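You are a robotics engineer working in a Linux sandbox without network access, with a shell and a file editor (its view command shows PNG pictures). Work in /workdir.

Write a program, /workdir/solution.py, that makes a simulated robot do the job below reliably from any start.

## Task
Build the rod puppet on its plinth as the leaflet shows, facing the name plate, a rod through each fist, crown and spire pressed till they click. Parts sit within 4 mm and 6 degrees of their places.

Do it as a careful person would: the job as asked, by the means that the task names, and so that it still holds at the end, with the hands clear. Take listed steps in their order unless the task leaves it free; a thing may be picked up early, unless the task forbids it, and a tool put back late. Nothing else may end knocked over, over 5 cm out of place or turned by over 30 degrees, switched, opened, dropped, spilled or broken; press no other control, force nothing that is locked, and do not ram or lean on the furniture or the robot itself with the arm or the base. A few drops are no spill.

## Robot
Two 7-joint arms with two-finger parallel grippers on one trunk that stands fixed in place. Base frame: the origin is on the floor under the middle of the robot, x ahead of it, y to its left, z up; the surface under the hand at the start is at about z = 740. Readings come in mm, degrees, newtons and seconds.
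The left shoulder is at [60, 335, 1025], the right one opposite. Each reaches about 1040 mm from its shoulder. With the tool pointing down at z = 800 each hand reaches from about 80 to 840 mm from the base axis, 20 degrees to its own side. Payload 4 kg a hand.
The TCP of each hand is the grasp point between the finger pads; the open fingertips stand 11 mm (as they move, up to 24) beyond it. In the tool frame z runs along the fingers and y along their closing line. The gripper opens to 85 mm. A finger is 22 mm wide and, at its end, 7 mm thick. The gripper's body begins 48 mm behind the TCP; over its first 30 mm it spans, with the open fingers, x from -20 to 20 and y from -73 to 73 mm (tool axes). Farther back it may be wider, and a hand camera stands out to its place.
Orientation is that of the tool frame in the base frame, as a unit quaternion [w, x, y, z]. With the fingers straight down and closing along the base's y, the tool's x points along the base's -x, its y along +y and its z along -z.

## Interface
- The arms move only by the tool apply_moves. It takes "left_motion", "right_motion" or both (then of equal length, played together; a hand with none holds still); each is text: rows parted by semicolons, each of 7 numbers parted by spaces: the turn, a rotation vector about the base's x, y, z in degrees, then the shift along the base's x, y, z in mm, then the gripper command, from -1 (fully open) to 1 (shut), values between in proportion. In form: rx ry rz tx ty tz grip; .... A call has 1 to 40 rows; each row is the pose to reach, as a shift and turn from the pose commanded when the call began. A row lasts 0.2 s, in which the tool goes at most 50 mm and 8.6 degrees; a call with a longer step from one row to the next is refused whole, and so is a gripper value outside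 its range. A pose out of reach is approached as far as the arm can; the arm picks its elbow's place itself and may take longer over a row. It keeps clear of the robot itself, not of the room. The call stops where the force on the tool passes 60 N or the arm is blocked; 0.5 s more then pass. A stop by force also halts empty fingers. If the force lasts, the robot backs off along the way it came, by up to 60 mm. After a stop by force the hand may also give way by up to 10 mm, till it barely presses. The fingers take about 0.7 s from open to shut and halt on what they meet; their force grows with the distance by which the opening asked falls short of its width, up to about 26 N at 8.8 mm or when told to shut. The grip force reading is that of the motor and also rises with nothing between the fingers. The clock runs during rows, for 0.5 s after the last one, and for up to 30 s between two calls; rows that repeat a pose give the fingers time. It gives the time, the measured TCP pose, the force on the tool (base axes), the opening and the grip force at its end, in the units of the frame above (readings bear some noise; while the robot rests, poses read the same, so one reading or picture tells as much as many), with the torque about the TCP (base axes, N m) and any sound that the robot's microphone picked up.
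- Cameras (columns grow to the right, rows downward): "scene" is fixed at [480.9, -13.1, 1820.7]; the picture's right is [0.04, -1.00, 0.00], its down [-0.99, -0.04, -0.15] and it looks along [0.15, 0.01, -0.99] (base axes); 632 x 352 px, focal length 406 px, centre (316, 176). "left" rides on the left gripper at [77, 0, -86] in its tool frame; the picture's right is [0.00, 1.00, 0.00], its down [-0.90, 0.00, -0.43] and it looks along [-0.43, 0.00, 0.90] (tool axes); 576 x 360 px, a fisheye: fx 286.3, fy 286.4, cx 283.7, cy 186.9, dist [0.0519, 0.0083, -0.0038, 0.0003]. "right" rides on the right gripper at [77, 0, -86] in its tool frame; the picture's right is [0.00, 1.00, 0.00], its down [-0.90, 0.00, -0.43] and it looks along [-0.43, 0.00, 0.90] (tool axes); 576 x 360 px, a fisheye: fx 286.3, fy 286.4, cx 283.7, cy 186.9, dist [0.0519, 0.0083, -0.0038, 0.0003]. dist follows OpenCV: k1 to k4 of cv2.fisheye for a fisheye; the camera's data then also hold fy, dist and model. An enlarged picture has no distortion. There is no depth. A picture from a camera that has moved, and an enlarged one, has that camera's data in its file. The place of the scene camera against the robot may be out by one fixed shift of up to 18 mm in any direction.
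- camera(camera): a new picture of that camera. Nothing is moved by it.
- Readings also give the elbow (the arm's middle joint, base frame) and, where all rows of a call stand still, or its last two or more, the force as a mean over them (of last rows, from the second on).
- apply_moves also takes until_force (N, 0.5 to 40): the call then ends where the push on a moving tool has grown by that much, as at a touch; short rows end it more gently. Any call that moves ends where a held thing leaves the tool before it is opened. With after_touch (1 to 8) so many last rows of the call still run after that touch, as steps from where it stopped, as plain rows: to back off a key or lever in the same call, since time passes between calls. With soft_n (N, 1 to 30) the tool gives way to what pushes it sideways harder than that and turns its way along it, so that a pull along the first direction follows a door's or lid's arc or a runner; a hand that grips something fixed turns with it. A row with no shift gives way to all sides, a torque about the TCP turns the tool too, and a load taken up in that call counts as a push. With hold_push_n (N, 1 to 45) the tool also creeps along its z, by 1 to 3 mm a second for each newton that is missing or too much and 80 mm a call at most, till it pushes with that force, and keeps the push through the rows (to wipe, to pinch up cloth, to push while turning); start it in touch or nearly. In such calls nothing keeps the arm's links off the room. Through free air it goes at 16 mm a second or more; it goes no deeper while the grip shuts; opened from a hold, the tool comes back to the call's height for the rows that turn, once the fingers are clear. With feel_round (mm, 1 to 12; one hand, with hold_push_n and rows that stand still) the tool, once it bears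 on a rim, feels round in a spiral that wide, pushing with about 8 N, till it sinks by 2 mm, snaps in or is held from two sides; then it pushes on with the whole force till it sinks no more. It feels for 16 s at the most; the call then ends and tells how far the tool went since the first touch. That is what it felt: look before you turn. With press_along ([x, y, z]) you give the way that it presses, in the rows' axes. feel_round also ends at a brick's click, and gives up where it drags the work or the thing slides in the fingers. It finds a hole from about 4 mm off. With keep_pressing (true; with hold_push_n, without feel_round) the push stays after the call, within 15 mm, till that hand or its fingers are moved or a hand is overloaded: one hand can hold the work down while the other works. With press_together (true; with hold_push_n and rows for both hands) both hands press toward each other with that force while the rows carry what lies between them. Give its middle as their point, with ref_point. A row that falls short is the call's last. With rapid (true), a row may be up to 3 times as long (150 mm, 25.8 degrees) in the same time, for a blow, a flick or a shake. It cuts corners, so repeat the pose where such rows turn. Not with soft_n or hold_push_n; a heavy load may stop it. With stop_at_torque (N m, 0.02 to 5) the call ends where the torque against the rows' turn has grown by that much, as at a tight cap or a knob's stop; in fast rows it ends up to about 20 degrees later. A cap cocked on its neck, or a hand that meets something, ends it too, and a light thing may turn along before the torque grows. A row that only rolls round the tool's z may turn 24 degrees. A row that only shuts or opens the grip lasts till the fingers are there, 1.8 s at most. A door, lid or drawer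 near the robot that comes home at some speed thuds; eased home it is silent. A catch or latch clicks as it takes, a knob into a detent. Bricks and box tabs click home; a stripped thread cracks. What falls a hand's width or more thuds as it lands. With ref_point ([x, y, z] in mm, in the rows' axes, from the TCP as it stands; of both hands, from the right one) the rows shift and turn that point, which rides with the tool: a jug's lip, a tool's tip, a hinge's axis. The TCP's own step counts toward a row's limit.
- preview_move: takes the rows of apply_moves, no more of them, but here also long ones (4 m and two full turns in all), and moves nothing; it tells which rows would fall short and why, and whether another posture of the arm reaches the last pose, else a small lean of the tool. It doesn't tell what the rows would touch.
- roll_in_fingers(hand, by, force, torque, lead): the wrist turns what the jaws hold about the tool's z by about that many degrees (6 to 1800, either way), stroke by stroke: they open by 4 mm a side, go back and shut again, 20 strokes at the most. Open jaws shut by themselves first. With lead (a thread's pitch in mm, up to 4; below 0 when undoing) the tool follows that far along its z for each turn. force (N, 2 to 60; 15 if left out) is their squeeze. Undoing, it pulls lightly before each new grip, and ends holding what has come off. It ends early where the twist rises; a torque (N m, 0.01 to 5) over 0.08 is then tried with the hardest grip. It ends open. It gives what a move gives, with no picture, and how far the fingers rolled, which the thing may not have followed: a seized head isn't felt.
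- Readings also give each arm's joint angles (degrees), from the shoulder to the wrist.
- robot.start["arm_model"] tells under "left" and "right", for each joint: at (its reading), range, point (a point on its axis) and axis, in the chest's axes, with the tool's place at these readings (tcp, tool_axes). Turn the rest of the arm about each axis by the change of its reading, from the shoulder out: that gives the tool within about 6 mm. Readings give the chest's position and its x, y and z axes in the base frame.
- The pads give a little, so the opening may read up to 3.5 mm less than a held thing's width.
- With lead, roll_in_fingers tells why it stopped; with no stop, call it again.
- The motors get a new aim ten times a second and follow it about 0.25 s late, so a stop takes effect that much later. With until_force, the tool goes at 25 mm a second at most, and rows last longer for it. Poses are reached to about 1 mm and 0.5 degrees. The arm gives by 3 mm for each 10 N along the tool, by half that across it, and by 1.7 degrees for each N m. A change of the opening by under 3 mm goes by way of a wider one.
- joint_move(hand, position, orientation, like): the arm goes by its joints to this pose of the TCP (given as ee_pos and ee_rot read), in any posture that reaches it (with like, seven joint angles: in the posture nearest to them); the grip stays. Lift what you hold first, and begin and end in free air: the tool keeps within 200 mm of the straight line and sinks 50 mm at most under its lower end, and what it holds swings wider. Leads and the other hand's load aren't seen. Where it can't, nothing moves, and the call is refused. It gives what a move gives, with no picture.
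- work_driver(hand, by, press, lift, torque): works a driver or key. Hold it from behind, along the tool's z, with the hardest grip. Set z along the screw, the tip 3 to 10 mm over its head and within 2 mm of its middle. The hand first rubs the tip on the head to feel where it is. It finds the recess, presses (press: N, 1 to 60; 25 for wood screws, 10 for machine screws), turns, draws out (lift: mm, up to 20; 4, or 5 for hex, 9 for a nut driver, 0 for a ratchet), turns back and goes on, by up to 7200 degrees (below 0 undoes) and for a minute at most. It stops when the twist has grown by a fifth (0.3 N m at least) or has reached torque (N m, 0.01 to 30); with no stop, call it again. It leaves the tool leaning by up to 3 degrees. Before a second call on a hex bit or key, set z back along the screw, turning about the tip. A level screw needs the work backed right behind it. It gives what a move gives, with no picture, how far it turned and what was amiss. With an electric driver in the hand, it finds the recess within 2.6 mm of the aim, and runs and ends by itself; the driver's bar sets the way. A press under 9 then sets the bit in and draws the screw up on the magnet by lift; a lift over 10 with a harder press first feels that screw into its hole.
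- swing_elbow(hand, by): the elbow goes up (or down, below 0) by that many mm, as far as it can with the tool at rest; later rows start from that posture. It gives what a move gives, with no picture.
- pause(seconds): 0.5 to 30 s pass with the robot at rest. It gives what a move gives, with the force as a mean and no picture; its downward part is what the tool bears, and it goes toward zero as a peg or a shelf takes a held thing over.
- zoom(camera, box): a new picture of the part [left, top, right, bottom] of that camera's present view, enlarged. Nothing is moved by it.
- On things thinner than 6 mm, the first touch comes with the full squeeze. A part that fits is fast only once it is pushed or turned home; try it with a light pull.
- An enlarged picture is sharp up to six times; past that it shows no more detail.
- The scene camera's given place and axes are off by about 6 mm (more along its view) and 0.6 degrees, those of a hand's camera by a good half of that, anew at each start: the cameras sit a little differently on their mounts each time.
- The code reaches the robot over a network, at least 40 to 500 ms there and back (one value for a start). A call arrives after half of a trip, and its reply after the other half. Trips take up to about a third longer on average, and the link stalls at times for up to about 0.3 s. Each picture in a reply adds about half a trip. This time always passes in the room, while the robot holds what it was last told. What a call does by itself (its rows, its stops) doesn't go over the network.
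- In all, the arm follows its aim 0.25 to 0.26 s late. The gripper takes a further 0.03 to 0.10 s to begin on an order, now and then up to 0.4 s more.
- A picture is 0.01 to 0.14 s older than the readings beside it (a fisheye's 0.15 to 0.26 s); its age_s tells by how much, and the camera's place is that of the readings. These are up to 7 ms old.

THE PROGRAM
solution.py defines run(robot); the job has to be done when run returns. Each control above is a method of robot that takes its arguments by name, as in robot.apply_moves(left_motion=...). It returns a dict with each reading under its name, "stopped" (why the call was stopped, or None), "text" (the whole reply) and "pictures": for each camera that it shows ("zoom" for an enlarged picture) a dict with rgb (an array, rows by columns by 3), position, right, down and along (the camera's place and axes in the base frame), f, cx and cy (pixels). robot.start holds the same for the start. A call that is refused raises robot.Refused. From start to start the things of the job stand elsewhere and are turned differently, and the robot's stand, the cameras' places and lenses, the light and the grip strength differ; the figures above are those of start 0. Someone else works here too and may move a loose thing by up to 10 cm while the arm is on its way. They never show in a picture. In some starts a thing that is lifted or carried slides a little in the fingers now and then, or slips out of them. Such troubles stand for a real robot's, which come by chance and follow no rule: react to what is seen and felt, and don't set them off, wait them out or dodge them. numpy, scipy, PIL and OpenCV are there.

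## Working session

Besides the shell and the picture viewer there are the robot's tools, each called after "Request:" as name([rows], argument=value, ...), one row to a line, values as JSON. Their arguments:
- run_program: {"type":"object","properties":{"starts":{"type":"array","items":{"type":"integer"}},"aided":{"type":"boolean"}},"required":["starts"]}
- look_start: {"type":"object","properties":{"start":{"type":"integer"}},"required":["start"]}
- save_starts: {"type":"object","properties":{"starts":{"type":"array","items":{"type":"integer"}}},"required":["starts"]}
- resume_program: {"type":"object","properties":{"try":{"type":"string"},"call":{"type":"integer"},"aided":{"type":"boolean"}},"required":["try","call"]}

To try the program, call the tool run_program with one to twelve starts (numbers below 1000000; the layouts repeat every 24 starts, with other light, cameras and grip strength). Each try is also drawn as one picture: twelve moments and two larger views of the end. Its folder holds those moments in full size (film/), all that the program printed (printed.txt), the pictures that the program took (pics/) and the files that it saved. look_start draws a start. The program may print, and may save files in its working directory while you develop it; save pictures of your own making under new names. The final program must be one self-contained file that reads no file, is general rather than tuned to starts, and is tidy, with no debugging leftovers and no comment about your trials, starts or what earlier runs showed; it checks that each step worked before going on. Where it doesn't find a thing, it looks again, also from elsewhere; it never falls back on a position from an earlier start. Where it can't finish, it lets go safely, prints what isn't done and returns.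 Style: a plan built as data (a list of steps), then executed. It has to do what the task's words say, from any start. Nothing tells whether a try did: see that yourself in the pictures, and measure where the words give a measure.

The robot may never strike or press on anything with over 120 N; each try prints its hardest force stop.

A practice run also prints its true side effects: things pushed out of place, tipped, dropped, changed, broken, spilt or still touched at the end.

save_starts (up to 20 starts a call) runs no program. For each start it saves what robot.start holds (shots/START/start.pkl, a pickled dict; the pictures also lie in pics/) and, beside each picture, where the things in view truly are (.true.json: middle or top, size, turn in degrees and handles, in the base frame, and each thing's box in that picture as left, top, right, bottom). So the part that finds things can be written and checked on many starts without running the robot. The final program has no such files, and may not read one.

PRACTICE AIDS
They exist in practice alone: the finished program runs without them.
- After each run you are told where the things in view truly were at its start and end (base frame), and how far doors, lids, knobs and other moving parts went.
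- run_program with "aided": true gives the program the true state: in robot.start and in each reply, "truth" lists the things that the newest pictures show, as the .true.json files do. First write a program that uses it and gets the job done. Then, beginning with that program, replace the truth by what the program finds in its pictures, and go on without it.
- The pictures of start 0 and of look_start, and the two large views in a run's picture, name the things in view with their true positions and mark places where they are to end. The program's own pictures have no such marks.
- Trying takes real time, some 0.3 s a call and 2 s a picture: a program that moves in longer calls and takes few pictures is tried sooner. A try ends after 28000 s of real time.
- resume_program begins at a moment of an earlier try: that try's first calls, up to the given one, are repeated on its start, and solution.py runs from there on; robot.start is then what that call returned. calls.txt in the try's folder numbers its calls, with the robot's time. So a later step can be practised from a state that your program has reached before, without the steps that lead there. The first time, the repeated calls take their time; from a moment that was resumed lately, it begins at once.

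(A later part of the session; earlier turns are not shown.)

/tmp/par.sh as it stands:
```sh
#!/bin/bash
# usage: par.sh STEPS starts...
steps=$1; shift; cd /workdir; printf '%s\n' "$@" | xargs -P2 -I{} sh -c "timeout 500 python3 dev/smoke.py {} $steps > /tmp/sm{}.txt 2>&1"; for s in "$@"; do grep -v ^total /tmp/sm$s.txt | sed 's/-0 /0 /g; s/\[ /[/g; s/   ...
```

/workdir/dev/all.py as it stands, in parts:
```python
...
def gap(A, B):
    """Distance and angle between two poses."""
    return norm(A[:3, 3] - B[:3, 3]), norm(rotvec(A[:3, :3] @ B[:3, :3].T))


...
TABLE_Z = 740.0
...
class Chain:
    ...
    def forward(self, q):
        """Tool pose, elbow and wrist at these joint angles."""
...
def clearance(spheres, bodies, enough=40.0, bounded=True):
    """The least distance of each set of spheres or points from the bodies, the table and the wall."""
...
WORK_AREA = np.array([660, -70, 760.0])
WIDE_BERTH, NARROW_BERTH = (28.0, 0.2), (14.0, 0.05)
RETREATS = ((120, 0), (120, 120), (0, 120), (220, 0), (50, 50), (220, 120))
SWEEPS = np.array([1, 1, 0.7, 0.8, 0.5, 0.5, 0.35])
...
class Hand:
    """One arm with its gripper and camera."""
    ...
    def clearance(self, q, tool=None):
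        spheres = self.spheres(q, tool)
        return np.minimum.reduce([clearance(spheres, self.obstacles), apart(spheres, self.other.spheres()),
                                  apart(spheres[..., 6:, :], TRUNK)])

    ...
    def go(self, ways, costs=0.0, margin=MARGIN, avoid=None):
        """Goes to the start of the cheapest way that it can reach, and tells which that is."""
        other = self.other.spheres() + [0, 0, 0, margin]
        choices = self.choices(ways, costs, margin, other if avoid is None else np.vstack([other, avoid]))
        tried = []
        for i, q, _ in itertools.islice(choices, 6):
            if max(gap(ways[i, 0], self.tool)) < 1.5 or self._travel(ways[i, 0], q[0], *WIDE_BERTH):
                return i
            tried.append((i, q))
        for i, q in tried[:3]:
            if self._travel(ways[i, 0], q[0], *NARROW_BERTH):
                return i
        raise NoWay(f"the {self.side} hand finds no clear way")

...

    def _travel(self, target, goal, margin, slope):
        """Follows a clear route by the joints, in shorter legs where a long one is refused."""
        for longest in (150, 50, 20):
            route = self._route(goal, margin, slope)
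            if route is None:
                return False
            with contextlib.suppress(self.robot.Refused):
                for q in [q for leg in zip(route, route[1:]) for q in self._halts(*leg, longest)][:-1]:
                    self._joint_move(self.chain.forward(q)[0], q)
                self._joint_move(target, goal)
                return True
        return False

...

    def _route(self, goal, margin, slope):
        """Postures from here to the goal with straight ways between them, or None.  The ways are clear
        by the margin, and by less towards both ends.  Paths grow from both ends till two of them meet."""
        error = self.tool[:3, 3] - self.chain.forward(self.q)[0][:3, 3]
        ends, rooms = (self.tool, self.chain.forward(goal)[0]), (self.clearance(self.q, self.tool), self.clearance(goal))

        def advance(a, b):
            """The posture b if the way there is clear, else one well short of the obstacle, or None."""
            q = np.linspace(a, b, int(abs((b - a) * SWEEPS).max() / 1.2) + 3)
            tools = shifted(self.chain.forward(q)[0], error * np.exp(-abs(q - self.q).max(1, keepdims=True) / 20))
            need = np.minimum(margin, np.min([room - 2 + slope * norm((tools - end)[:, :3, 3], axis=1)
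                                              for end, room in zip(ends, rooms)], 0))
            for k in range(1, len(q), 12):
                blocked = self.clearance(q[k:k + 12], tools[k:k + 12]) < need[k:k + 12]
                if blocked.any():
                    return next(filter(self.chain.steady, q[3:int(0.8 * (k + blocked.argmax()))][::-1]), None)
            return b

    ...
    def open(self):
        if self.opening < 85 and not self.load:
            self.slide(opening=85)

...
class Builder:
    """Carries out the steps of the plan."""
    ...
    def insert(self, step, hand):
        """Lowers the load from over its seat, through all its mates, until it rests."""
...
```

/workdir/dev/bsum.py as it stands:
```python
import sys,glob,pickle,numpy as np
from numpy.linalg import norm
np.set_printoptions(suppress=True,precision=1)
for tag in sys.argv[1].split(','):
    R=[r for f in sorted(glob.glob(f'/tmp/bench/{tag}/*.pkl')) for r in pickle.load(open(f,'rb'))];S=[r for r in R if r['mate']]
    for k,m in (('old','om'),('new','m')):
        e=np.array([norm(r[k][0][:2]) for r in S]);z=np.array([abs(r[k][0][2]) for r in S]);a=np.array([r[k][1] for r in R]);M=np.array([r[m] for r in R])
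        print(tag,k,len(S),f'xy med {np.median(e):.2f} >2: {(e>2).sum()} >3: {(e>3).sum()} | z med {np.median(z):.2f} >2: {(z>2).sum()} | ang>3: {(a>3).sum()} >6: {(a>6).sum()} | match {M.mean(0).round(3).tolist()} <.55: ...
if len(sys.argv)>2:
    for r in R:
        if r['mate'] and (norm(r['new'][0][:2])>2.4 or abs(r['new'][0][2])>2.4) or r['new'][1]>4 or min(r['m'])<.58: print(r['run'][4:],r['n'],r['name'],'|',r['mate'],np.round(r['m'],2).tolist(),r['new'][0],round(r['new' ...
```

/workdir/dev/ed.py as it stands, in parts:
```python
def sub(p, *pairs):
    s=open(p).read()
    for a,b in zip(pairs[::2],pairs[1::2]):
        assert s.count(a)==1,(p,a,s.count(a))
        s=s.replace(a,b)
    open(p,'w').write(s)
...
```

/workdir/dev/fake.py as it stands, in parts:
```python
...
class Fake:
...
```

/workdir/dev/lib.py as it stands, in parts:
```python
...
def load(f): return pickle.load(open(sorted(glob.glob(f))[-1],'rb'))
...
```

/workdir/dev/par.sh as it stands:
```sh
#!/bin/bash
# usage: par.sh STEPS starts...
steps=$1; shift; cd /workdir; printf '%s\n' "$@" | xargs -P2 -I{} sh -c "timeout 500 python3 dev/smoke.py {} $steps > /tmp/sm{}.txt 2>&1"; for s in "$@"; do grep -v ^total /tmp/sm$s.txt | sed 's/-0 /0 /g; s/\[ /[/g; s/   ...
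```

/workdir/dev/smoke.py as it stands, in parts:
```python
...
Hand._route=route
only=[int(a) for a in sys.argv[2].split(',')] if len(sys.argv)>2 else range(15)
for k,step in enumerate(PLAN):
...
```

```bash
cd /workdir; cat dev/real.py | head -80; ls /tmp/routes | wc -l; cat dev/ed.py; cat dev/lib.py; grep -n "def between" -A12 src/10_geom.py
```

```text
# real surveyed scenes for every layout
from fake import *
REAL={0:'023_start48',4:'023_start52',6:'023_start54',7:'023_start55',10:'023_start58',12:'023_start60',13:'023_start61',14:'024_start62',15:'024_start63',16:'024_start64',18:'024_start66',19:'024_start67',21:'024_start69',22:'024_start70',
      1:'021_start25/visits2.pkl',3:'021_start27',5:'021_start29/visits2.pkl',20:'021_start44',17:'025_start89/visits2.pkl',9:'021_start33',2:'017_start2',8:'017_start8',11:'017_start11',23:'017_start23'}
def set_real(sc,n):
    set_truth(sc,n);f=REAL[n];A=load(f'runs/{f}' if 'pkl' in f else f'runs/{f}/visits.pkl')['after']
    for b in sc.things:
        if b.shape in (UPPER_ARM,LEAFLET,LIMB_TRAY,BODY_TRAY,FOREARM) and A[b.name] is not None: b.pose=on_table(A[b.name]) if b in sc.trays else A[b.name]
    if n==5: b=next(b for b in sc.parts if b.shape is UPPER_ARM and b.pose[2,3]>850);b.pose=sc.trays[0].pose@pose([38,-35,72])
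    d=f'runs/{f.split("/")[0]}'
    for g in (f'{d}/scene1.pkl',f'{d}/state_01.pkl'):
        if os.path.exists(g): sc.table=load(g)['table'];break
def built_upto(b,k):
    for step in PLAN[:k]: p=b.bodies[step.name];p.pose=b.seat(step);b.scene.built.append(p)
518
def sub(p, *pairs):
    s=open(p).read()
    for a,b in zip(pairs[::2],pairs[1::2]):
        assert s.count(a)==1,(p,a,s.count(a))
        s=s.replace(a,b)
    open(p,'w').write(s)
def block(p,start,end,new):
    s=open(p).read();a=s.index(start);b=s.index(end,a) if end else len(s);open(p,'w').write(s[:a]+new+s[b:])
H,SC,G,PL,W,V,SE,M,R=['/workdir/src/'+n+'.py' for n in '55_hand 60_scene 65_grasps 90_plan 95_work 40_vision 45_search 25_models 50_room'.split()]
import os;os.environ["OMP_NUM_THREADS"]=os.environ["OPENBLAS_NUM_THREADS"]="1"
import types,glob,pickle,time,sys,json
sys.path.insert(0,'/workdir/dev')
from tile import tile
exec(compile(''.join(open(f).read() for f in sorted(glob.glob(os.environ.get('SRC','/workdir/src')+'/*.py'))),'/workdir/dev/all.py','exec'))
open('/workdir/dev/all.py','w').write(''.join(open(f).read() for f in sorted(glob.glob(os.environ.get('SRC','/workdir/src')+'/*.py'))))
def load(f): return pickle.load(open(sorted(glob.glob(f))[-1],'rb'))
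def overlay(view,bodies,others=(),s=1,rot180=False,crop=None):
    im=cv2.resize(view.rgb,None,fx=s,fy=s,interpolation=cv2.INTER_CUBIC)
    for b in bodies:
        P=outline(b,view,[*bodies,*others],count=300)[0]
        if not len(P): continue
        for u,v in (view.project(P)+.5)*s-.5:
            if 0<=u<im.shape[1] and 0<=v<im.shape[0]: cv2.circle(im,(int(u*16),int(v*16)),14,(0,255,255),-1,cv2.LINE_AA,4)
    return np.ascontiguousarray(im[::-1,::-1]) if rot180 else im
class Cam0:
    def __init__(s,name,c=np.eye(4)): s.name=name;s.correction=c;s.hand=types.SimpleNamespace(load=None,side=name)
def unpack(d,cams=None):
    p=dict(d['picture']);p['rgb']=cv2.imdecode(p['rgb'],1)
    c=cams[d['camera']] if cams else Cam0(d['camera'],d['correction'])
    v=View(p,c,d['screens'].astype(float));v.tag=d.get('tag');v.truth=d.get('truth');v.d=d;return v
def survey(s):
    cams={n:Cam0(n) for n in('left','right','scene')}
    V=[unpack(d,cams) for d in load(f'runs/*_start{s}/survey.pkl')['views']]
    for c in cams.values(): Camera.balance(c,V)
    return V,cams

NAMES={'puppet plinth':'PLINTH','centre rod':'CENTRE_ROD','carved skirt':'SKIRT','carved belt':'BELT','painted torso':'TORSO','gilt back wing':'WING','gilt collar':'COLLAR','white-faced head':'HEAD','upper arm':'UPPER_ARM','forearm':'FOREARM','hand rod':'HAND_ROD','gilt crown':'CROWN','crown spire':'SPIRE'}
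def true_list(V):
    seen={}
    for v in V:
        for x in v.truth or []:
            if x['name'] in NAMES: seen[x['name']+str(x['centre'])]=x
    return list(seen.values())
def true_body(x):
    S=globals()[NAMES[x['name']]];R=rot(Z*(x['yaw']+(0 if x['name']=='upper armX' else 0)))
    return Body(x['name'],S,pose(np.array(x['centre'])-R@S.centre,R))
SURV=[0,3,9,10,12,14,15,17,19]
np.set_printoptions(suppress=True,linewidth=200,precision=2)
def whiskers(view,bodies,others=(),s=2,gain=10,size=None,rot180=False,gam=.75):
    """residuals drawn gain times too long"""
    im=cv2.resize((255*(view.rgb/255.)**gam).astype('u1'),None,fx=s,fy=s,interpolation=cv2.INTER_CUBIC);allp=[]
    for b in bodies:
        p=Probe(b,view,[*bodies,*others],1.5)
        if not len(p.points): continue
        o,t=p.peaks(.6);allp.append(p.pixels)
        for a,c,w in list(zip((p.pixels+.5)*s-.5,p.across*o[:,None]*s*gain,t))[::2]:
            A=tuple((a*16).astype(int).tolist())
            if w>.3 and gain: cv2.line(im,A,tuple(((a+c)*16).astype(int).tolist()),(255,0,255),1,cv2.LINE_AA,4)
            cv2.circle(im,A,16,(0,255,255) if w>.3 else (255,0,0),-1,cv2.LINE_AA,4)
    if allp:
        q=np.vstack(allp)*s;m=(q.min(0)+q.max(0))/2;h=max(q.max(0)-q.min(0))/2*1.15+6
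        im=cv2.getRectSubPix(im,(int(2*h),int(2*h)),tuple(m.tolist()))
    if size: im=cv2.resize(im,(size,size),interpolation=cv2.INTER_AREA)
    return np.ascontiguousarray(im[::-1,::-1]) if rot180 else im
def survey2(s):
    V,cams=survey(s);d=pickle.load(open('/workdir/dev/survey_poses.pkl','rb'))[s]
    for n,c in cams.items(): c.correction=d['cams'][n]
    for v in V: v.pose=v.given@v.camera.correction
    return V,cams,[Body(n,globals()[NAMES[n]],T) for n,T in d['bodies']]
from scipy.optimize import least_squares
def triangulate(views,pix,x0=(800,0,800)):
    return least_squares(lambda P:np.concatenate([v.project(P)-np.array(p) for v,p in zip(views,pix)]),np.array(x0,float)).x
def true_trays(T):
    g=lambda n:[x for x in T if x['name']==n]
    r=g('centre rod')[0];R=rot(Z*r['yaw']);a=Body('body tray',BODY_TRAY,pose(np.r_[r['centre'][:2],740]-R@[85,42,0],R))
    h=g('hand rod');R=rot(Z*h[0]['yaw']);c=np.mean([x['centre'][:2] for x in h],0)
    return [a,Body('limb tray',LIMB_TRAY,pose(np.r_[c,740]-R@[-52.5,62,0],R))]

def label_image(c):
    col={BLUE:(0,90,255),WOOD:(255,170,110),RED:(255,0,0),GOLD:(255,255,0),GREEN:(0,200,0),WHITE:(255,255,255),BLACK:(20,20,20),BROWN:(120,50,0),CANE:(255,0,255)}
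    im=np.zeros(c.shape+(3,));n=np.zeros(c.shape+(1,))
    for k,v in col.items(): m=c&k>0;im[m]+=v;n[m]+=1
    im=im/np.maximum(n,1);im[n[...,0]==0]=(0,255,255);im[c==0]=128;return im.astype('u1')
def rundir(s): return sorted(glob.glob(f'/workdir/runs/*_start{s}'))[-1]
SHAPES={**{s.name:s.shape for s in PLAN},'plinth':PLINTH,'leaflet':LEAFLET,'limb tray':LIMB_TRAY,'body tray':BODY_TRAY}
def scene_cams(run):
    """cameras with colour tables from the recorded survey"""
    cams={n:Cam0(n) for n in('left','right')};V=[unpack(d,cams) for vs in pickle.load(open(run+'/visits.pkl','rb'))['visits'] for d in vs]
    for c in cams.values(): Camera.balance(c,V)
    return cams,V
def get_look(run,n,cams):
    d=pickle.load(open(f'{run}/looks/{n:03}.pkl','rb'))
    if os.environ.get('NEWCAL') and os.path.exists(f'{run}/newcal.pkl'):
        N=pickle.load(open(f'{run}/newcal.pkl','rb'))
        for v in d['views']: v['correction']=N['C'][v['camera']];v['picture']['position']=np.array(v['picture']['position'])-N['off'][v['camera']]
    for v in d['views']: cams[v['camera']].correction=v['correction']
    V=[unpack(v,cams) for v in d['views']];B={k:Body(k,SHAPES[k],T) for k,T in d['before'].items()}
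    return V,B,d
def rectify(view,T,u=X,v=Z,o=(0,0,0),box=(-50,50,-16,96),k=7,grid=10,body=None,gam=.8):
    """the view on a plane of a frame, with a mm grid"""
    a,b=np.meshgrid(np.arange(box[0],box[1],1/k),np.arange(box[3],box[2],-1/k));P=place(T,(np.array(o)+a[...,None]*u+b[...,None]*v).reshape(-1,3))
    im=cv2.remap((255*(view.rgb/255.)**gam).astype('u1'),view.project(P).reshape(*a.shape,2).astype('f4'),None,cv2.INTER_CUBIC);g=im.copy()
    for x in range(-300,300,grid):
        c=int((x-box[0])*k);cv2.line(g,(c,0),(c,9999),(255,255,255),1);cv2.putText(im,str(x),(c+2,12),0,.4,(255,0,255))
        c=int((box[3]-x)*k);cv2.line(g,(0,c),(9999,c),(255,255,255),1);cv2.putText(im,str(x),(2,c-2),0,.4,(255,0,255))
    im=cv2.addWeighted(im,.75,g,.25,0)
    if body is not None:
        P=outline(body,view,[body])[0];e=place(inv(T),view.eye)-o;P=place(inv(T),P)-o;n=np.cross(u,v);P=e+(P-e)*((e@n)/((e-P)@n))[:,None]
        for x,y in zip((P@u-box[0])*k,(box[3]-P@v)*k): cv2.circle(im,(int(x*16),int(y*16)),16,(0,255,255),-1,cv2.LINE_AA,4)
    return im
75:def between(A, B, shares):
76-    """Poses on the straight way from A to B."""
77-    shares = np.asarray(shares, float)[:, None]
78-    turn = rot(shares * rotvec(B[:3, :3] @ A[:3, :3].T))
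79-    return pose(A[:3, 3] + shares * (B[:3, 3] - A[:3, 3]), turn @ A[:3, :3])
80-
81-
82-def gap(A, B):
83-    """Distance and angle between two poses."""
84-    return norm(A[:3, 3] - B[:3, 3]), norm(rotvec(A[:3, :3] @ B[:3, :3].T))
85-
```

```bash
cd /workdir; mkdir -p /tmp/goes; python3 - <<'E'
import sys;sys.path.insert(0,'dev')
from ed import *
sub('dev/smoke.py',"only=[int","""_go=Hand.go;cnt2=[0]
def go(h,*a,**k):
    if h.load and os.environ.get('GOES'):
        cnt2[0]+=1;pickle.dump(dict(n=n,side=h.side,a=a,k=k,poses={x.name:x.pose for x in sc.things+[sc.unseen]},hands={x.side:(x.q,x.tool,x.width,x.load and x.load.name,x.hold) for x in sc.hands}),open(f'/tmp/goes/{n}_{cnt2[0]:03}.pkl','wb'))
    return _go(h,*a,**k)
Hand.go=go
only=[int""")
E
time GOES=1 dev/par.sh 0,1,2,3,4,5,6,7,8,9,10,11,12,13,14 17 20 15 19 | cut -c1-150
```

```text
17 centre rod cpu 23 sim 53 l at[2 -9 121] z[-0.2 0.7 -0.7] y[-1 -0.3 0 ] w10
17 skirt cpu 13 sim 57 l at[3 0 81] z[-0.9 0 -0.5] y[0 -1 0] w48
17 belt cpu 5 sim 47 l at[-1 3 27] z[0.1 -0.5 -0.9] y[1 0.3 0 ] w42
17 torso cpu 4 sim 91 l at[0 -1 51] z[0 0.3 -1 ] y[-1 0 0] w76 | r at[0 48 32] z[0 -1 -0.3] y[-1 0 0] w20
17 wing cpu 5 sim 110 l at[-17 0 80] z[0.7 0 -0.7] y[0 -1 0] w8 | r at[44 0 40] z[-0.7 0 0.7] y[0 -1 0] w8 | l at[-18 0 57] z[-0.7 0 -0.7] y[0 -1 0] w
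17 collar cpu 4 sim 59 r at[1 -1 28] z[0.1 -0.2 -1 ] y[-0.9 -0.5 0 ] w34
17 left upper arm cpu 42 sim 110 r at[54 18 -38] z[-0.3 -1 0 ] y[0 0 -1] w15 | l at[2 0 9] z[0 0 -1] y[0 -1 0] w16 | r at[45 19 -38] z[0.3 -1 0 ] y[0 
17 right upper arm cpu 7 sim 104 r at[8 18 3] z[-0.2 -1 -0.1] y[-0.6 0.2 -0.8] w33 | l at[45 -19 -38] z[0.3 1 0 ] y[0 0 -1] w15
17 left forearm cpu 12 sim 68 r at[0 -40 23] z[0 -0.5 -0.9] y[-1 0 0] w18
17 right forearm cpu 1 sim 54 r at[0 -50 11] z[0 0 -1] y[1 0 -0] w18
17 left hand rod cpu 10 sim 73 r at[-6 -6 198] z[0.5 0.5 -0.7] y[-0.7 0.7 0 ] w13
17 right hand rod cpu 10 sim 67 r at[3 -11 196] z[-0.2 0.8 -0.5] y[-1 -0.3 0 ] w13
17 head cpu 20 sim 127 l at[0 -1 48] z[0 0.3 -1 ] y[1 0 0] w39 | r at[0 0 -15] z[0 0 1] y[-0.5 0.9 0 ] w20 | l at[0 2 48] z[0 -0.5 -0.9] y[1 0 0] w39
17 crown cpu 12 sim 48 r at[-3 -2 34] z[0.2 0.1 -1 ] y[0.5 -0.9 0 ] w39
17 spire cpu 8 sim 50 r at[2 4 28] z[-0.1 -0.2 -1 ] y[-0.9 0.5 0 ] w18
20 centre rod cpu 18 sim 59 l at[0 -9 121] z[0 0.7 -0.7] y[-1 0 0] w10
20 skirt cpu 9 sim 57 l at[1 0 56] z[-0.8 -0.2 -0.5] y[0.3 -1 0 ] w55
20 belt cpu 4 sim 56 l at[10 3 27] z[-0.5 -0.1 -0.9] y[0.3 -1 0 ] w42
20 torso cpu 2 sim 56 l at[0 -2 50] z[0 0.5 -0.9] y[-1 0 0] w76
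20 wing cpu 10 sim 117 TRAY [0. -0] 14 | l at[85 33 57] z[0 0.7 -0.7] y[-1 0 -0] w26 | l at[-19 0 44] z[1 0 -0.3] y[0 -1 -0] w8 | r at[13 0 86] z[-0.9
20 collar cpu 4 sim 53 r at[8 0 26] z[-0.7 0 -0.7] y[0 -1 0] w34
20 left upper arm cpu 26 sim 61 r at[30 0 -10] z[-0.3 0 -1 ] y[0 -1 0] w15
20 right upper arm cpu 8 sim 91 r at[-4 -18 -1] z[0 1 -0] y[0 0 -1] w27 | l at[45 19 -38] z[0.3 -1 0 ] y[0 0 -1] w15
20 left forearm cpu 3 sim 57 r at[0 -30 22] z[0 0.3 -1 ] y[1 0 0] w12
20 right forearm cpu 2 sim 56 r at[0 -30 22] z[0 0.3 -1 ] y[1 0 0] w12
20 left hand rod cpu 32 sim 71 r at[-5 -5 200] z[0.4 0.4 -0.9] y[0.7 -0.7 0 ] w13
20 right hand rod cpu 10 sim 54 r at[-3 -6 200] z[0.3 0.4 -0.9] y[0.9 -0.5 0 ] w13
20 head cpu 4 sim 64 l at[0 -2 48] z[0 0.5 -0.9] y[1 0 0] w39
20 crown cpu 12 sim 49 r at[-2 1 25] z[0.6 -0.4 -0.7] y[0.5 0.9 0 ] w42
20 spire cpu 11 sim 72 r at[6 6 26] z[-0.5 -0.5 -0.7] y[0.7 -0.7 0 ] w18
15 centre rod cpu 34 sim 58 l at[5 -8 121] z[-0.4 0.6 -0.7] y[-0.9 -0.5 0 ] w10
15 skirt cpu 13 sim 60 l at[-2 1 81] z[0.8 -0.2 -0.5] y[0.3 1 0 ] w48
15 belt cpu 2 sim 57 r at[5 0 29] z[-0.3 0 -1 ] y[0 1 0] w42
15 torso cpu 8 sim 87 r at[0 -3 49] z[0 0.9 -0.5] y[1 0 0] w76
15 wing cpu 2 sim 129 TRAY [-0. 0] 28 | l at[82 36 59] z[0.3 0.4 -0.9] y[0.9 -0.5 0 ] w26 | l at[-11 0 79] z[0.9 0 -0.5] y[0 1 0] w8 | TRAY [0. 0] -28
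15 collar cpu 5 sim 64 r at[3 12 23] z[-0.2 -0.8 -0.5] y[-1 0.3 0 ] w34
15 left upper arm cpu 50 sim 157 r at[51 18 -38] z[-0.1 -1 0 ] y[0 0 1] w15 | l at[-2 0 1] z[0.7 0 0.7] y[0 1 0] w16 | r at[45 0 -33] z[-0.3 0 -1 ] y[
15 right upper arm cpu 8 sim 101 r at[-8 16 -1] z[0.3 -1 0 ] y[0 0 1] w27 | l at[39 0 -4] z[-0.9 0 -0.5] y[0 -1 0] w15
15 left forearm cpu 3 sim 42 r at[0 -30 22] z[0 0.3 -1 ] y[1 0 0] w12
15 right forearm cpu 1 sim 44 r at[0 -30 22] z[0 0.3 -1 ] y[1 0 0] w12
15 left hand rod cpu 19 sim 75 r at[0 -6 200] z[0 0.5 -0.9] y[1 0 0] w13
15 right hand rod cpu 14 sim 58 r at[6 -3 200] z[-0.4 0.3 -0.9] y[0.5 0.9 0 ] w13
15 head cpu 6 sim 77 r at[0 -2 48] z[0 0.5 -0.9] y[-1 0 0] w39
15 crown cpu 12 sim 59 r at[0 0 33] z[0 0 -1] y[-0.9 0.5 0 ] w39
15 spire cpu 9 sim 61 r at[0 0 28] z[0 0 -1] y[1 0.3 0 ] w18
19 centre rod cpu 26 sim 54 l at[5 -8 121] z[-0.4 0.6 -0.7] y[-0.9 -0.5 0 ] w10
19 skirt cpu 12 sim 63 r at[0 -1 56] z[0.2 0.8 -0.5] y[-1 0.3 0 ] w55
19 belt cpu 5 sim 59 l at[6 10 23] z[-0.4 -0.7 -0.5] y[-0.9 0.5 0 ] w42
19 torso cpu 2 sim 53 l at[0 4 45] z[0 0.9 -0.5] y[1 0 0] w76
19 wing cpu 4 sim 109 TRAY [-75. -0] -28 | l at[90 34 57] z[-0.4 0.6 -0.7] y[0.9 0.5 0 ] w26 | r at[13 0 86] z[-0.9 0 -0.5] y[0 -1 -0] w8 | TRAY [75. 
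19 collar cpu 3 sim 68 r at[-8 2 26] z[0.7 -0.2 -0.7] y[0.3 1 0 ] w34
19 left upper arm cpu 57 sim 141 r at[49 20 -37] z[0 -1 -0] y[0 0 1] w15 | l at[-2 0 1] z[0.7 0 0.7] y[0 1 0] w16 | r at[46 0 -34] z[-0.5 0 -0.9] y[0 
19 right upper arm cpu 3 sim 68 r at[47 21 -38] z[0 -1 0] y[0 0 -1] w15
19 left forearm cpu 3 sim 64 l at[0 -34 19] z[0 0.5 -0.9] y[-1 0 -0] w12
19 right forearm cpu 2 sim 51 l at[0 -33 20] z[0 0.7 -0.7] y[-1 0 -0] w12
19 left hand rod cpu 30 sim 68 r at[5 -5 200] z[-0.4 0.4 -0.9] y[-0.7 -0.7 0 ] w13
19 right hand rod cpu 16 sim 55 r at[5 -5 200] z[-0.4 0.4 -0.9] y[-0.7 -0.7 0 ] w13
19 head cpu 3 sim 49 l at[0 -4 46] z[0 0.9 -0.5] y[1 0 -0] w39
19 crown cpu 7 sim 51 r at[3 -1 25] z[-0.7 0.2 -0.7] y[-0.3 -1 0 ] w42
19 spire cpu 5 sim 51 l at[-4 -7 26] z[0.4 0.6 -0.7] y[0.9 -0.5 0 ] w18
real	5m57.688s
user	7m43.552s
sys	0m3.238s
```

```bash
cd /workdir; cp -r src /tmp/src_a; python3 - <<'E'
import sys;sys.path.insert(0,'dev')
from ed import *
sub(H,"WIDE_BERTH, NARROW_BERTH = (28.0, 0.2), (14.0, 0.05)\n",
"""CARRYING_ROOM = np.array([[480, -400, TABLE_Z], [900, 300, 1120]])
WIDE_BERTH, NARROW_BERTH = (28.0, 0.2), (14.0, 0.05)
""",
"""            if max(gap(ways[i, 0], self.tool)) < 1.5 or self._travel(ways[i, 0], q[0], *WIDE_BERTH):
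                return i
            tried.append((i, q))
        for i, q in tried[:3]:
            if self._travel(ways[i, 0], q[0], *NARROW_BERTH):
                return i
""","""            if max(gap(ways[i, 0], self.tool)) < 1.5 or self._travel(ways[i, 0], q[0], *WIDE_BERTH, leeways[0]):
                return i
            tried.append((i, q))
        for leeway, (i, q) in itertools.product(leeways[1:], tried[:3]):
            if self._travel(ways[i, 0], q[0], *NARROW_BERTH, leeway):
                return i
""","        tried = []\n","        tried, leeways = [], (40, 120, np.inf) if self.load else (np.inf, np.inf)\n",
"def _travel(self, target, goal, margin, slope):","def _travel(self, target, goal, *limits):",
"self._route(goal, margin, slope)","self._route(goal, *limits)",
'''    def _route(self, goal, margin, slope):
        """Postures from here to the goal with straight ways between them, or None.  The ways are clear
        by the margin, and by less towards both ends.  Paths grow from both ends till two of them meet."""
''','''    def _route(self, goal, margin, slope, leeway):
        """Postures from here to the goal with straight ways between them, or None.  The ways are clear
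        by the margin, and by less towards both ends, and keep low over the table but for the leeway.
        Paths grow from both ends till two of them meet."""
''',"""self.clearance(goal))

""","""self.clearance(goal))
        corners = np.vstack([CARRYING_ROOM, *(end[:3, 3] for end in ends)])

""","""            for k in range(1, len(q), 12):
""","""            need[abs(tools[:, :3, 3] - tools[:, :3, 3].clip(corners.min(0), corners.max(0))).max(1) > leeway] = np.inf
            for k in range(1, len(q), 12):
""")
E
cat > dev/goes.py <<'E'
# replays recorded loaded moves
from real import *
files=sorted(glob.glob('/tmp/goes/%s*.pkl'%(sys.argv[1] if len(sys.argv)>1 else '')));out=[];cache={}
for f in files:
    d=load(f);n=d['n']
    if n not in cache: cache[n]=Builder(Fake(n))
    b=cache[n];sc=b.scene
    for x in sc.things+[sc.unseen]: x.pose=d['poses'][x.name]
    for h in sc.hands: h.q,h.tool,h.width,l,h.hold=d['hands'][h.side];h.load=b.bodies[l] if l else None
    h=next(h for h in sc.hands if h.side==d['side']);P=[];lim=[None]
    def jm(T,q):
        P.append(h.chain.forward(np.linspace(h.q,q,int(abs(q-h.q).max()/3)+8))[0][:,:3,3]);h.q=q;h.tool=T
    h._joint_move=jm
    def rt(goal,*a): lim[0]=a;lim.append(1);return Hand._route(h,goal,*a)
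    h._route=rt
    t=time.process_time()
    try: i=h.go(*d['a'],**d['k'])
    except NoWay: print(f,'NoWay');continue
    if not P: continue
    n=len(P);P=np.vstack(P);t=time.process_time()-t;c=d['a'][1];c=np.broadcast_to(c,len(d['a'][0]))
    out.append((t,P,c[i]-c.min()))
    if t>3 or P[:,2].max()>1260 or P[:,0].min()<400: print(f[10:16],h.load.name,f't {t:.1f} moves {n} len {len(P)} tries {len(lim)-1} {lim[0]} extra {c[i]-c.min():.1f}',P[0].round(),P[-1].round(),'maxz',P[:,2].max().round(),'minx',P[:,0].min().round())
P=np.vstack([o[1] for o in out]);print(len(out),'cpu',sum(o[0] for o in out),'len',len(P),'z>1200',np.mean(P[:,2]>1200),'z>1100',np.mean(P[:,2]>1100),'x<420',np.mean(P[:,0]<420),'extra',np.mean([o[2] for o in out]))
E
(SRC=/tmp/src_a python3 dev/goes.py > /tmp/g_a.txt &  python3 dev/goes.py > /tmp/g_b.txt; wait); tail -1 /tmp/g_a.txt; wc -l /tmp/g_a.txt; cat /tmp/g_b.txt;  python3 dev/bsum.py d07 x | tail
```

```text
75 cpu 21.341531860999986 len 4061 z>1200 0.10637773947303619 z>1100 0.3257818271361734 x<420 0.047278995321349424 extra 0.05217446541233018
17 /tmp/g_a.txt
15_004 torso t 11.6 moves 3 len 101 tries 4 (14.0, 0.05, 120) extra 0.0 [761. 180. 874.] [ 576. -132. 1056.] maxz 1056.0 minx 381.0
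15_006 collar t 11.4 moves 6 len 122 tries 5 (28.0, 0.2, 40) extra 1.3 [722. 305. 828.] [ 569. -138. 1031.] maxz 1116.0 minx 540.0
75 cpu 40.166983379 len 3911 z>1200 0.0 z>1100 0.17949373561748913 x<420 0.0035796471490667347 extra 0.06947672633300186
d07 old 155 xy med 0.85 >2: 16 >3: 8 | z med 0.59 >2: 9 | ang>3: 7 >6: 4 | match [0.788, 0.812] <.55: [7 5] <.65: [13 21] 
d07 new 155 xy med 0.73 >2: 7 >3: 4 | z med 0.40 >2: 3 | ang>3: 6 >6: 1 | match [0.803, 0.822] <.55: [1 1] <.65: [8 9] slid 7 t 2.5
start140 70 crown | head [0.73, 0.7] [-1.3  3.6  0.6] 0 old [0.77, 0.79] [ 0.7 -0.7 -0.8] 0 
start140 71 crown | head [0.73, 0.69] [-1.9  3.3  1.2] 0 old [0.75, 0.74] [-0.  -0.5  1.2] 0 
start157 16 torso | centre rod [0.79, 0.96] [ 0.4 -3.1  2. ] 1 old [0.8, 0.96] [ 0.1 -3.5  2.2] 0 
start157 29 wing | torso [0.72, 0.78] [-1.7 -2.3  2. ] 1 old [0.72, 0.76] [-0.1 -0.3  2. ] 1 
start161 8 skirt | centre rod [0.87, 0.87] [-0.4  0.4  2.8] 0 old [0.87, 0.84] [-0.2  0.3  4.6] 1 
start161 24 wing | None [0.81, 0.81] [ 0.7 -1.6 -0.6] 7 old [0.8, 0.8] [ 2.  -1.5 -1. ] 8 
start161 51 right upper arm | None [0.49, 0.49] [-0.5 -2.   0.9] 5 old [0.48, 0.48] [-0.7 -1.5  2.5] 0 SLID
start161 70 left hand rod | left forearm [0.9, 0.8] [ 2.4 -2.5 -1.6] 0 old [0.87, 0.81] [ 4.5 -4.2 -2. ] 0 
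```

```bash
cd /workdir; ps aux | grep bench | head -3; python3 dev/bsum.py p0.7 x | tail -12; cat dev/bench.sh dev/bsum.py; ls -la /tmp/bench* | tail -30
```

```text
agent     3180  0.0  0.1   5260  4200 ?        S    12:46   0:00 /bin/bash dev/bench.sh d07 028_start161 027_start140 028_start157 027_start136
agent     3193  0.0  0.0   3660  2408 ?        S    12:46   0:00 xargs -P1 -I{} python3 dev/bench.py d07 {}
p0.7 old 200 xy med 0.84 >2: 19 >3: 11 | z med 0.51 >2: 10 | ang>3: 7 >6: 4 | match [0.79, 0.822] <.55: [7 6] <.65: [13 23] 
p0.7 new 200 xy med 0.65 >2: 6 >3: 3 | z med 0.42 >2: 4 | ang>3: 2 >6: 1 | match [0.804, 0.831] <.55: [1 1] <.65: [8 7] slid 8 t 2.6
start136 7 skirt | centre rod [0.89, 0.97] [0.2 0.3 3.1] 1 old [0.9, 0.97] [0.  0.3 3.2] 1 
start136 73 crown | head [0.69, 0.68] [-0.8  1.7  2.6] 0 old [0.71, 0.7] [-0.1  0.8  0.8] 1 
start140 71 crown | head [0.74, 0.68] [-1.8  3.1  1.1] 0 old [0.75, 0.74] [-0.  -0.5  1.2] 0 
start157 16 torso | centre rod [0.79, 0.96] [ 0.4 -3.1  1.9] 1 old [0.8, 0.96] [ 0.1 -3.5  2.2] 0 
start161 8 skirt | centre rod [0.87, 0.87] [-0.4  0.4  2.8] 1 old [0.87, 0.84] [-0.2  0.3  4.6] 1 
start161 24 wing | None [0.81, 0.81] [ 0.7 -1.6 -0.6] 7 old [0.8, 0.8] [ 2.  -1.5 -1. ] 8 
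start161 51 right upper arm | None [0.51, 0.51] [-0.3 -1.3  0.5] 1 old [0.48, 0.48] [-0.7 -1.5  2.5] 0 
start161 70 left hand rod | left forearm [0.9, 0.8] [ 2.5 -2.5 -1.6] 0 old [0.87, 0.81] [ 4.5 -4.2 -2. ] 0 
#!/bin/bash
# usage: bench.sh TAG run...
tag=$1; shift; cd /workdir; rm -rf /tmp/src_$tag; cp -r src /tmp/src_$tag; export SRC=/tmp/src_$tag; printf '%s\n' "$@" | xargs -P${P:-2} -I{} python3 dev/bench.py $tag {}
import sys,glob,pickle,numpy as np
from numpy.linalg import norm
np.set_printoptions(suppress=True,precision=1)
for tag in sys.argv[1].split(','):
    R=[r for f in sorted(glob.glob(f'/tmp/bench/{tag}/*.pkl')) for r in pickle.load(open(f,'rb'))];S=[r for r in R if r['mate']]
    for k,m in (('old','om'),('new','m')):
        e=np.array([norm(r[k][0][:2]) for r in S]);z=np.array([abs(r[k][0][2]) for r in S]);a=np.array([r[k][1] for r in R]);M=np.array([r[m] for r in R])
        print(tag,k,len(S),f'xy med {np.median(e):.2f} >2: {(e>2).sum()} >3: {(e>3).sum()} | z med {np.median(z):.2f} >2: {(z>2).sum()} | ang>3: {(a>3).sum()} >6: {(a>6).sum()} | match {M.mean(0).round(3).tolist()} <.55: {(M<.55).sum(0)} <.65: {(M<.65).sum(0)}', f"slid {sum(r['slid'] for r in R)} t {np.mean([r['t'] for r in R]):.1f}"*(k=='new'))
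if len(sys.argv)>2:
    for r in R:
        if r['mate'] and (norm(r['new'][0][:2])>2.4 or abs(r['new'][0][2])>2.4) or r['new'][1]>4 or min(r['m'])<.58: print(r['run'][4:],r['n'],r['name'],'|',r['mate'],np.round(r['m'],2).tolist(),r['new'][0],round(r['new'][1]),'old',r['om'],r['old'][0],round(r['old'][1]),'SLID'*r['slid'])
-rw-r--r-- 1 agent agent    0 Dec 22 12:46 /tmp/bench_d07.out
-rw-r--r-- 1 agent agent  139 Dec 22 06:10 /tmp/bench_st1.out
-rw-r--r-- 1 agent agent    0 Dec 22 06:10 /tmp/bench_st2.out

/tmp/bench:
total 28
drwxr-xr-x  7 agent agent 4096 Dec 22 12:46 .
drwxrwxrwt 16 root  root  4096 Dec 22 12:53 ..
drwxr-xr-x  2 agent agent 4096 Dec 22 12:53 d07
drwxr-xr-x  2 agent agent 4096 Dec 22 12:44 p0.7
drwxr-xr-x  2 agent agent 4096 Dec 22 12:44 p1.5
drwxr-xr-x  2 agent agent 4096 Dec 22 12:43 st1
drwxr-xr-x  2 agent agent 4096 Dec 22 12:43 st2
```

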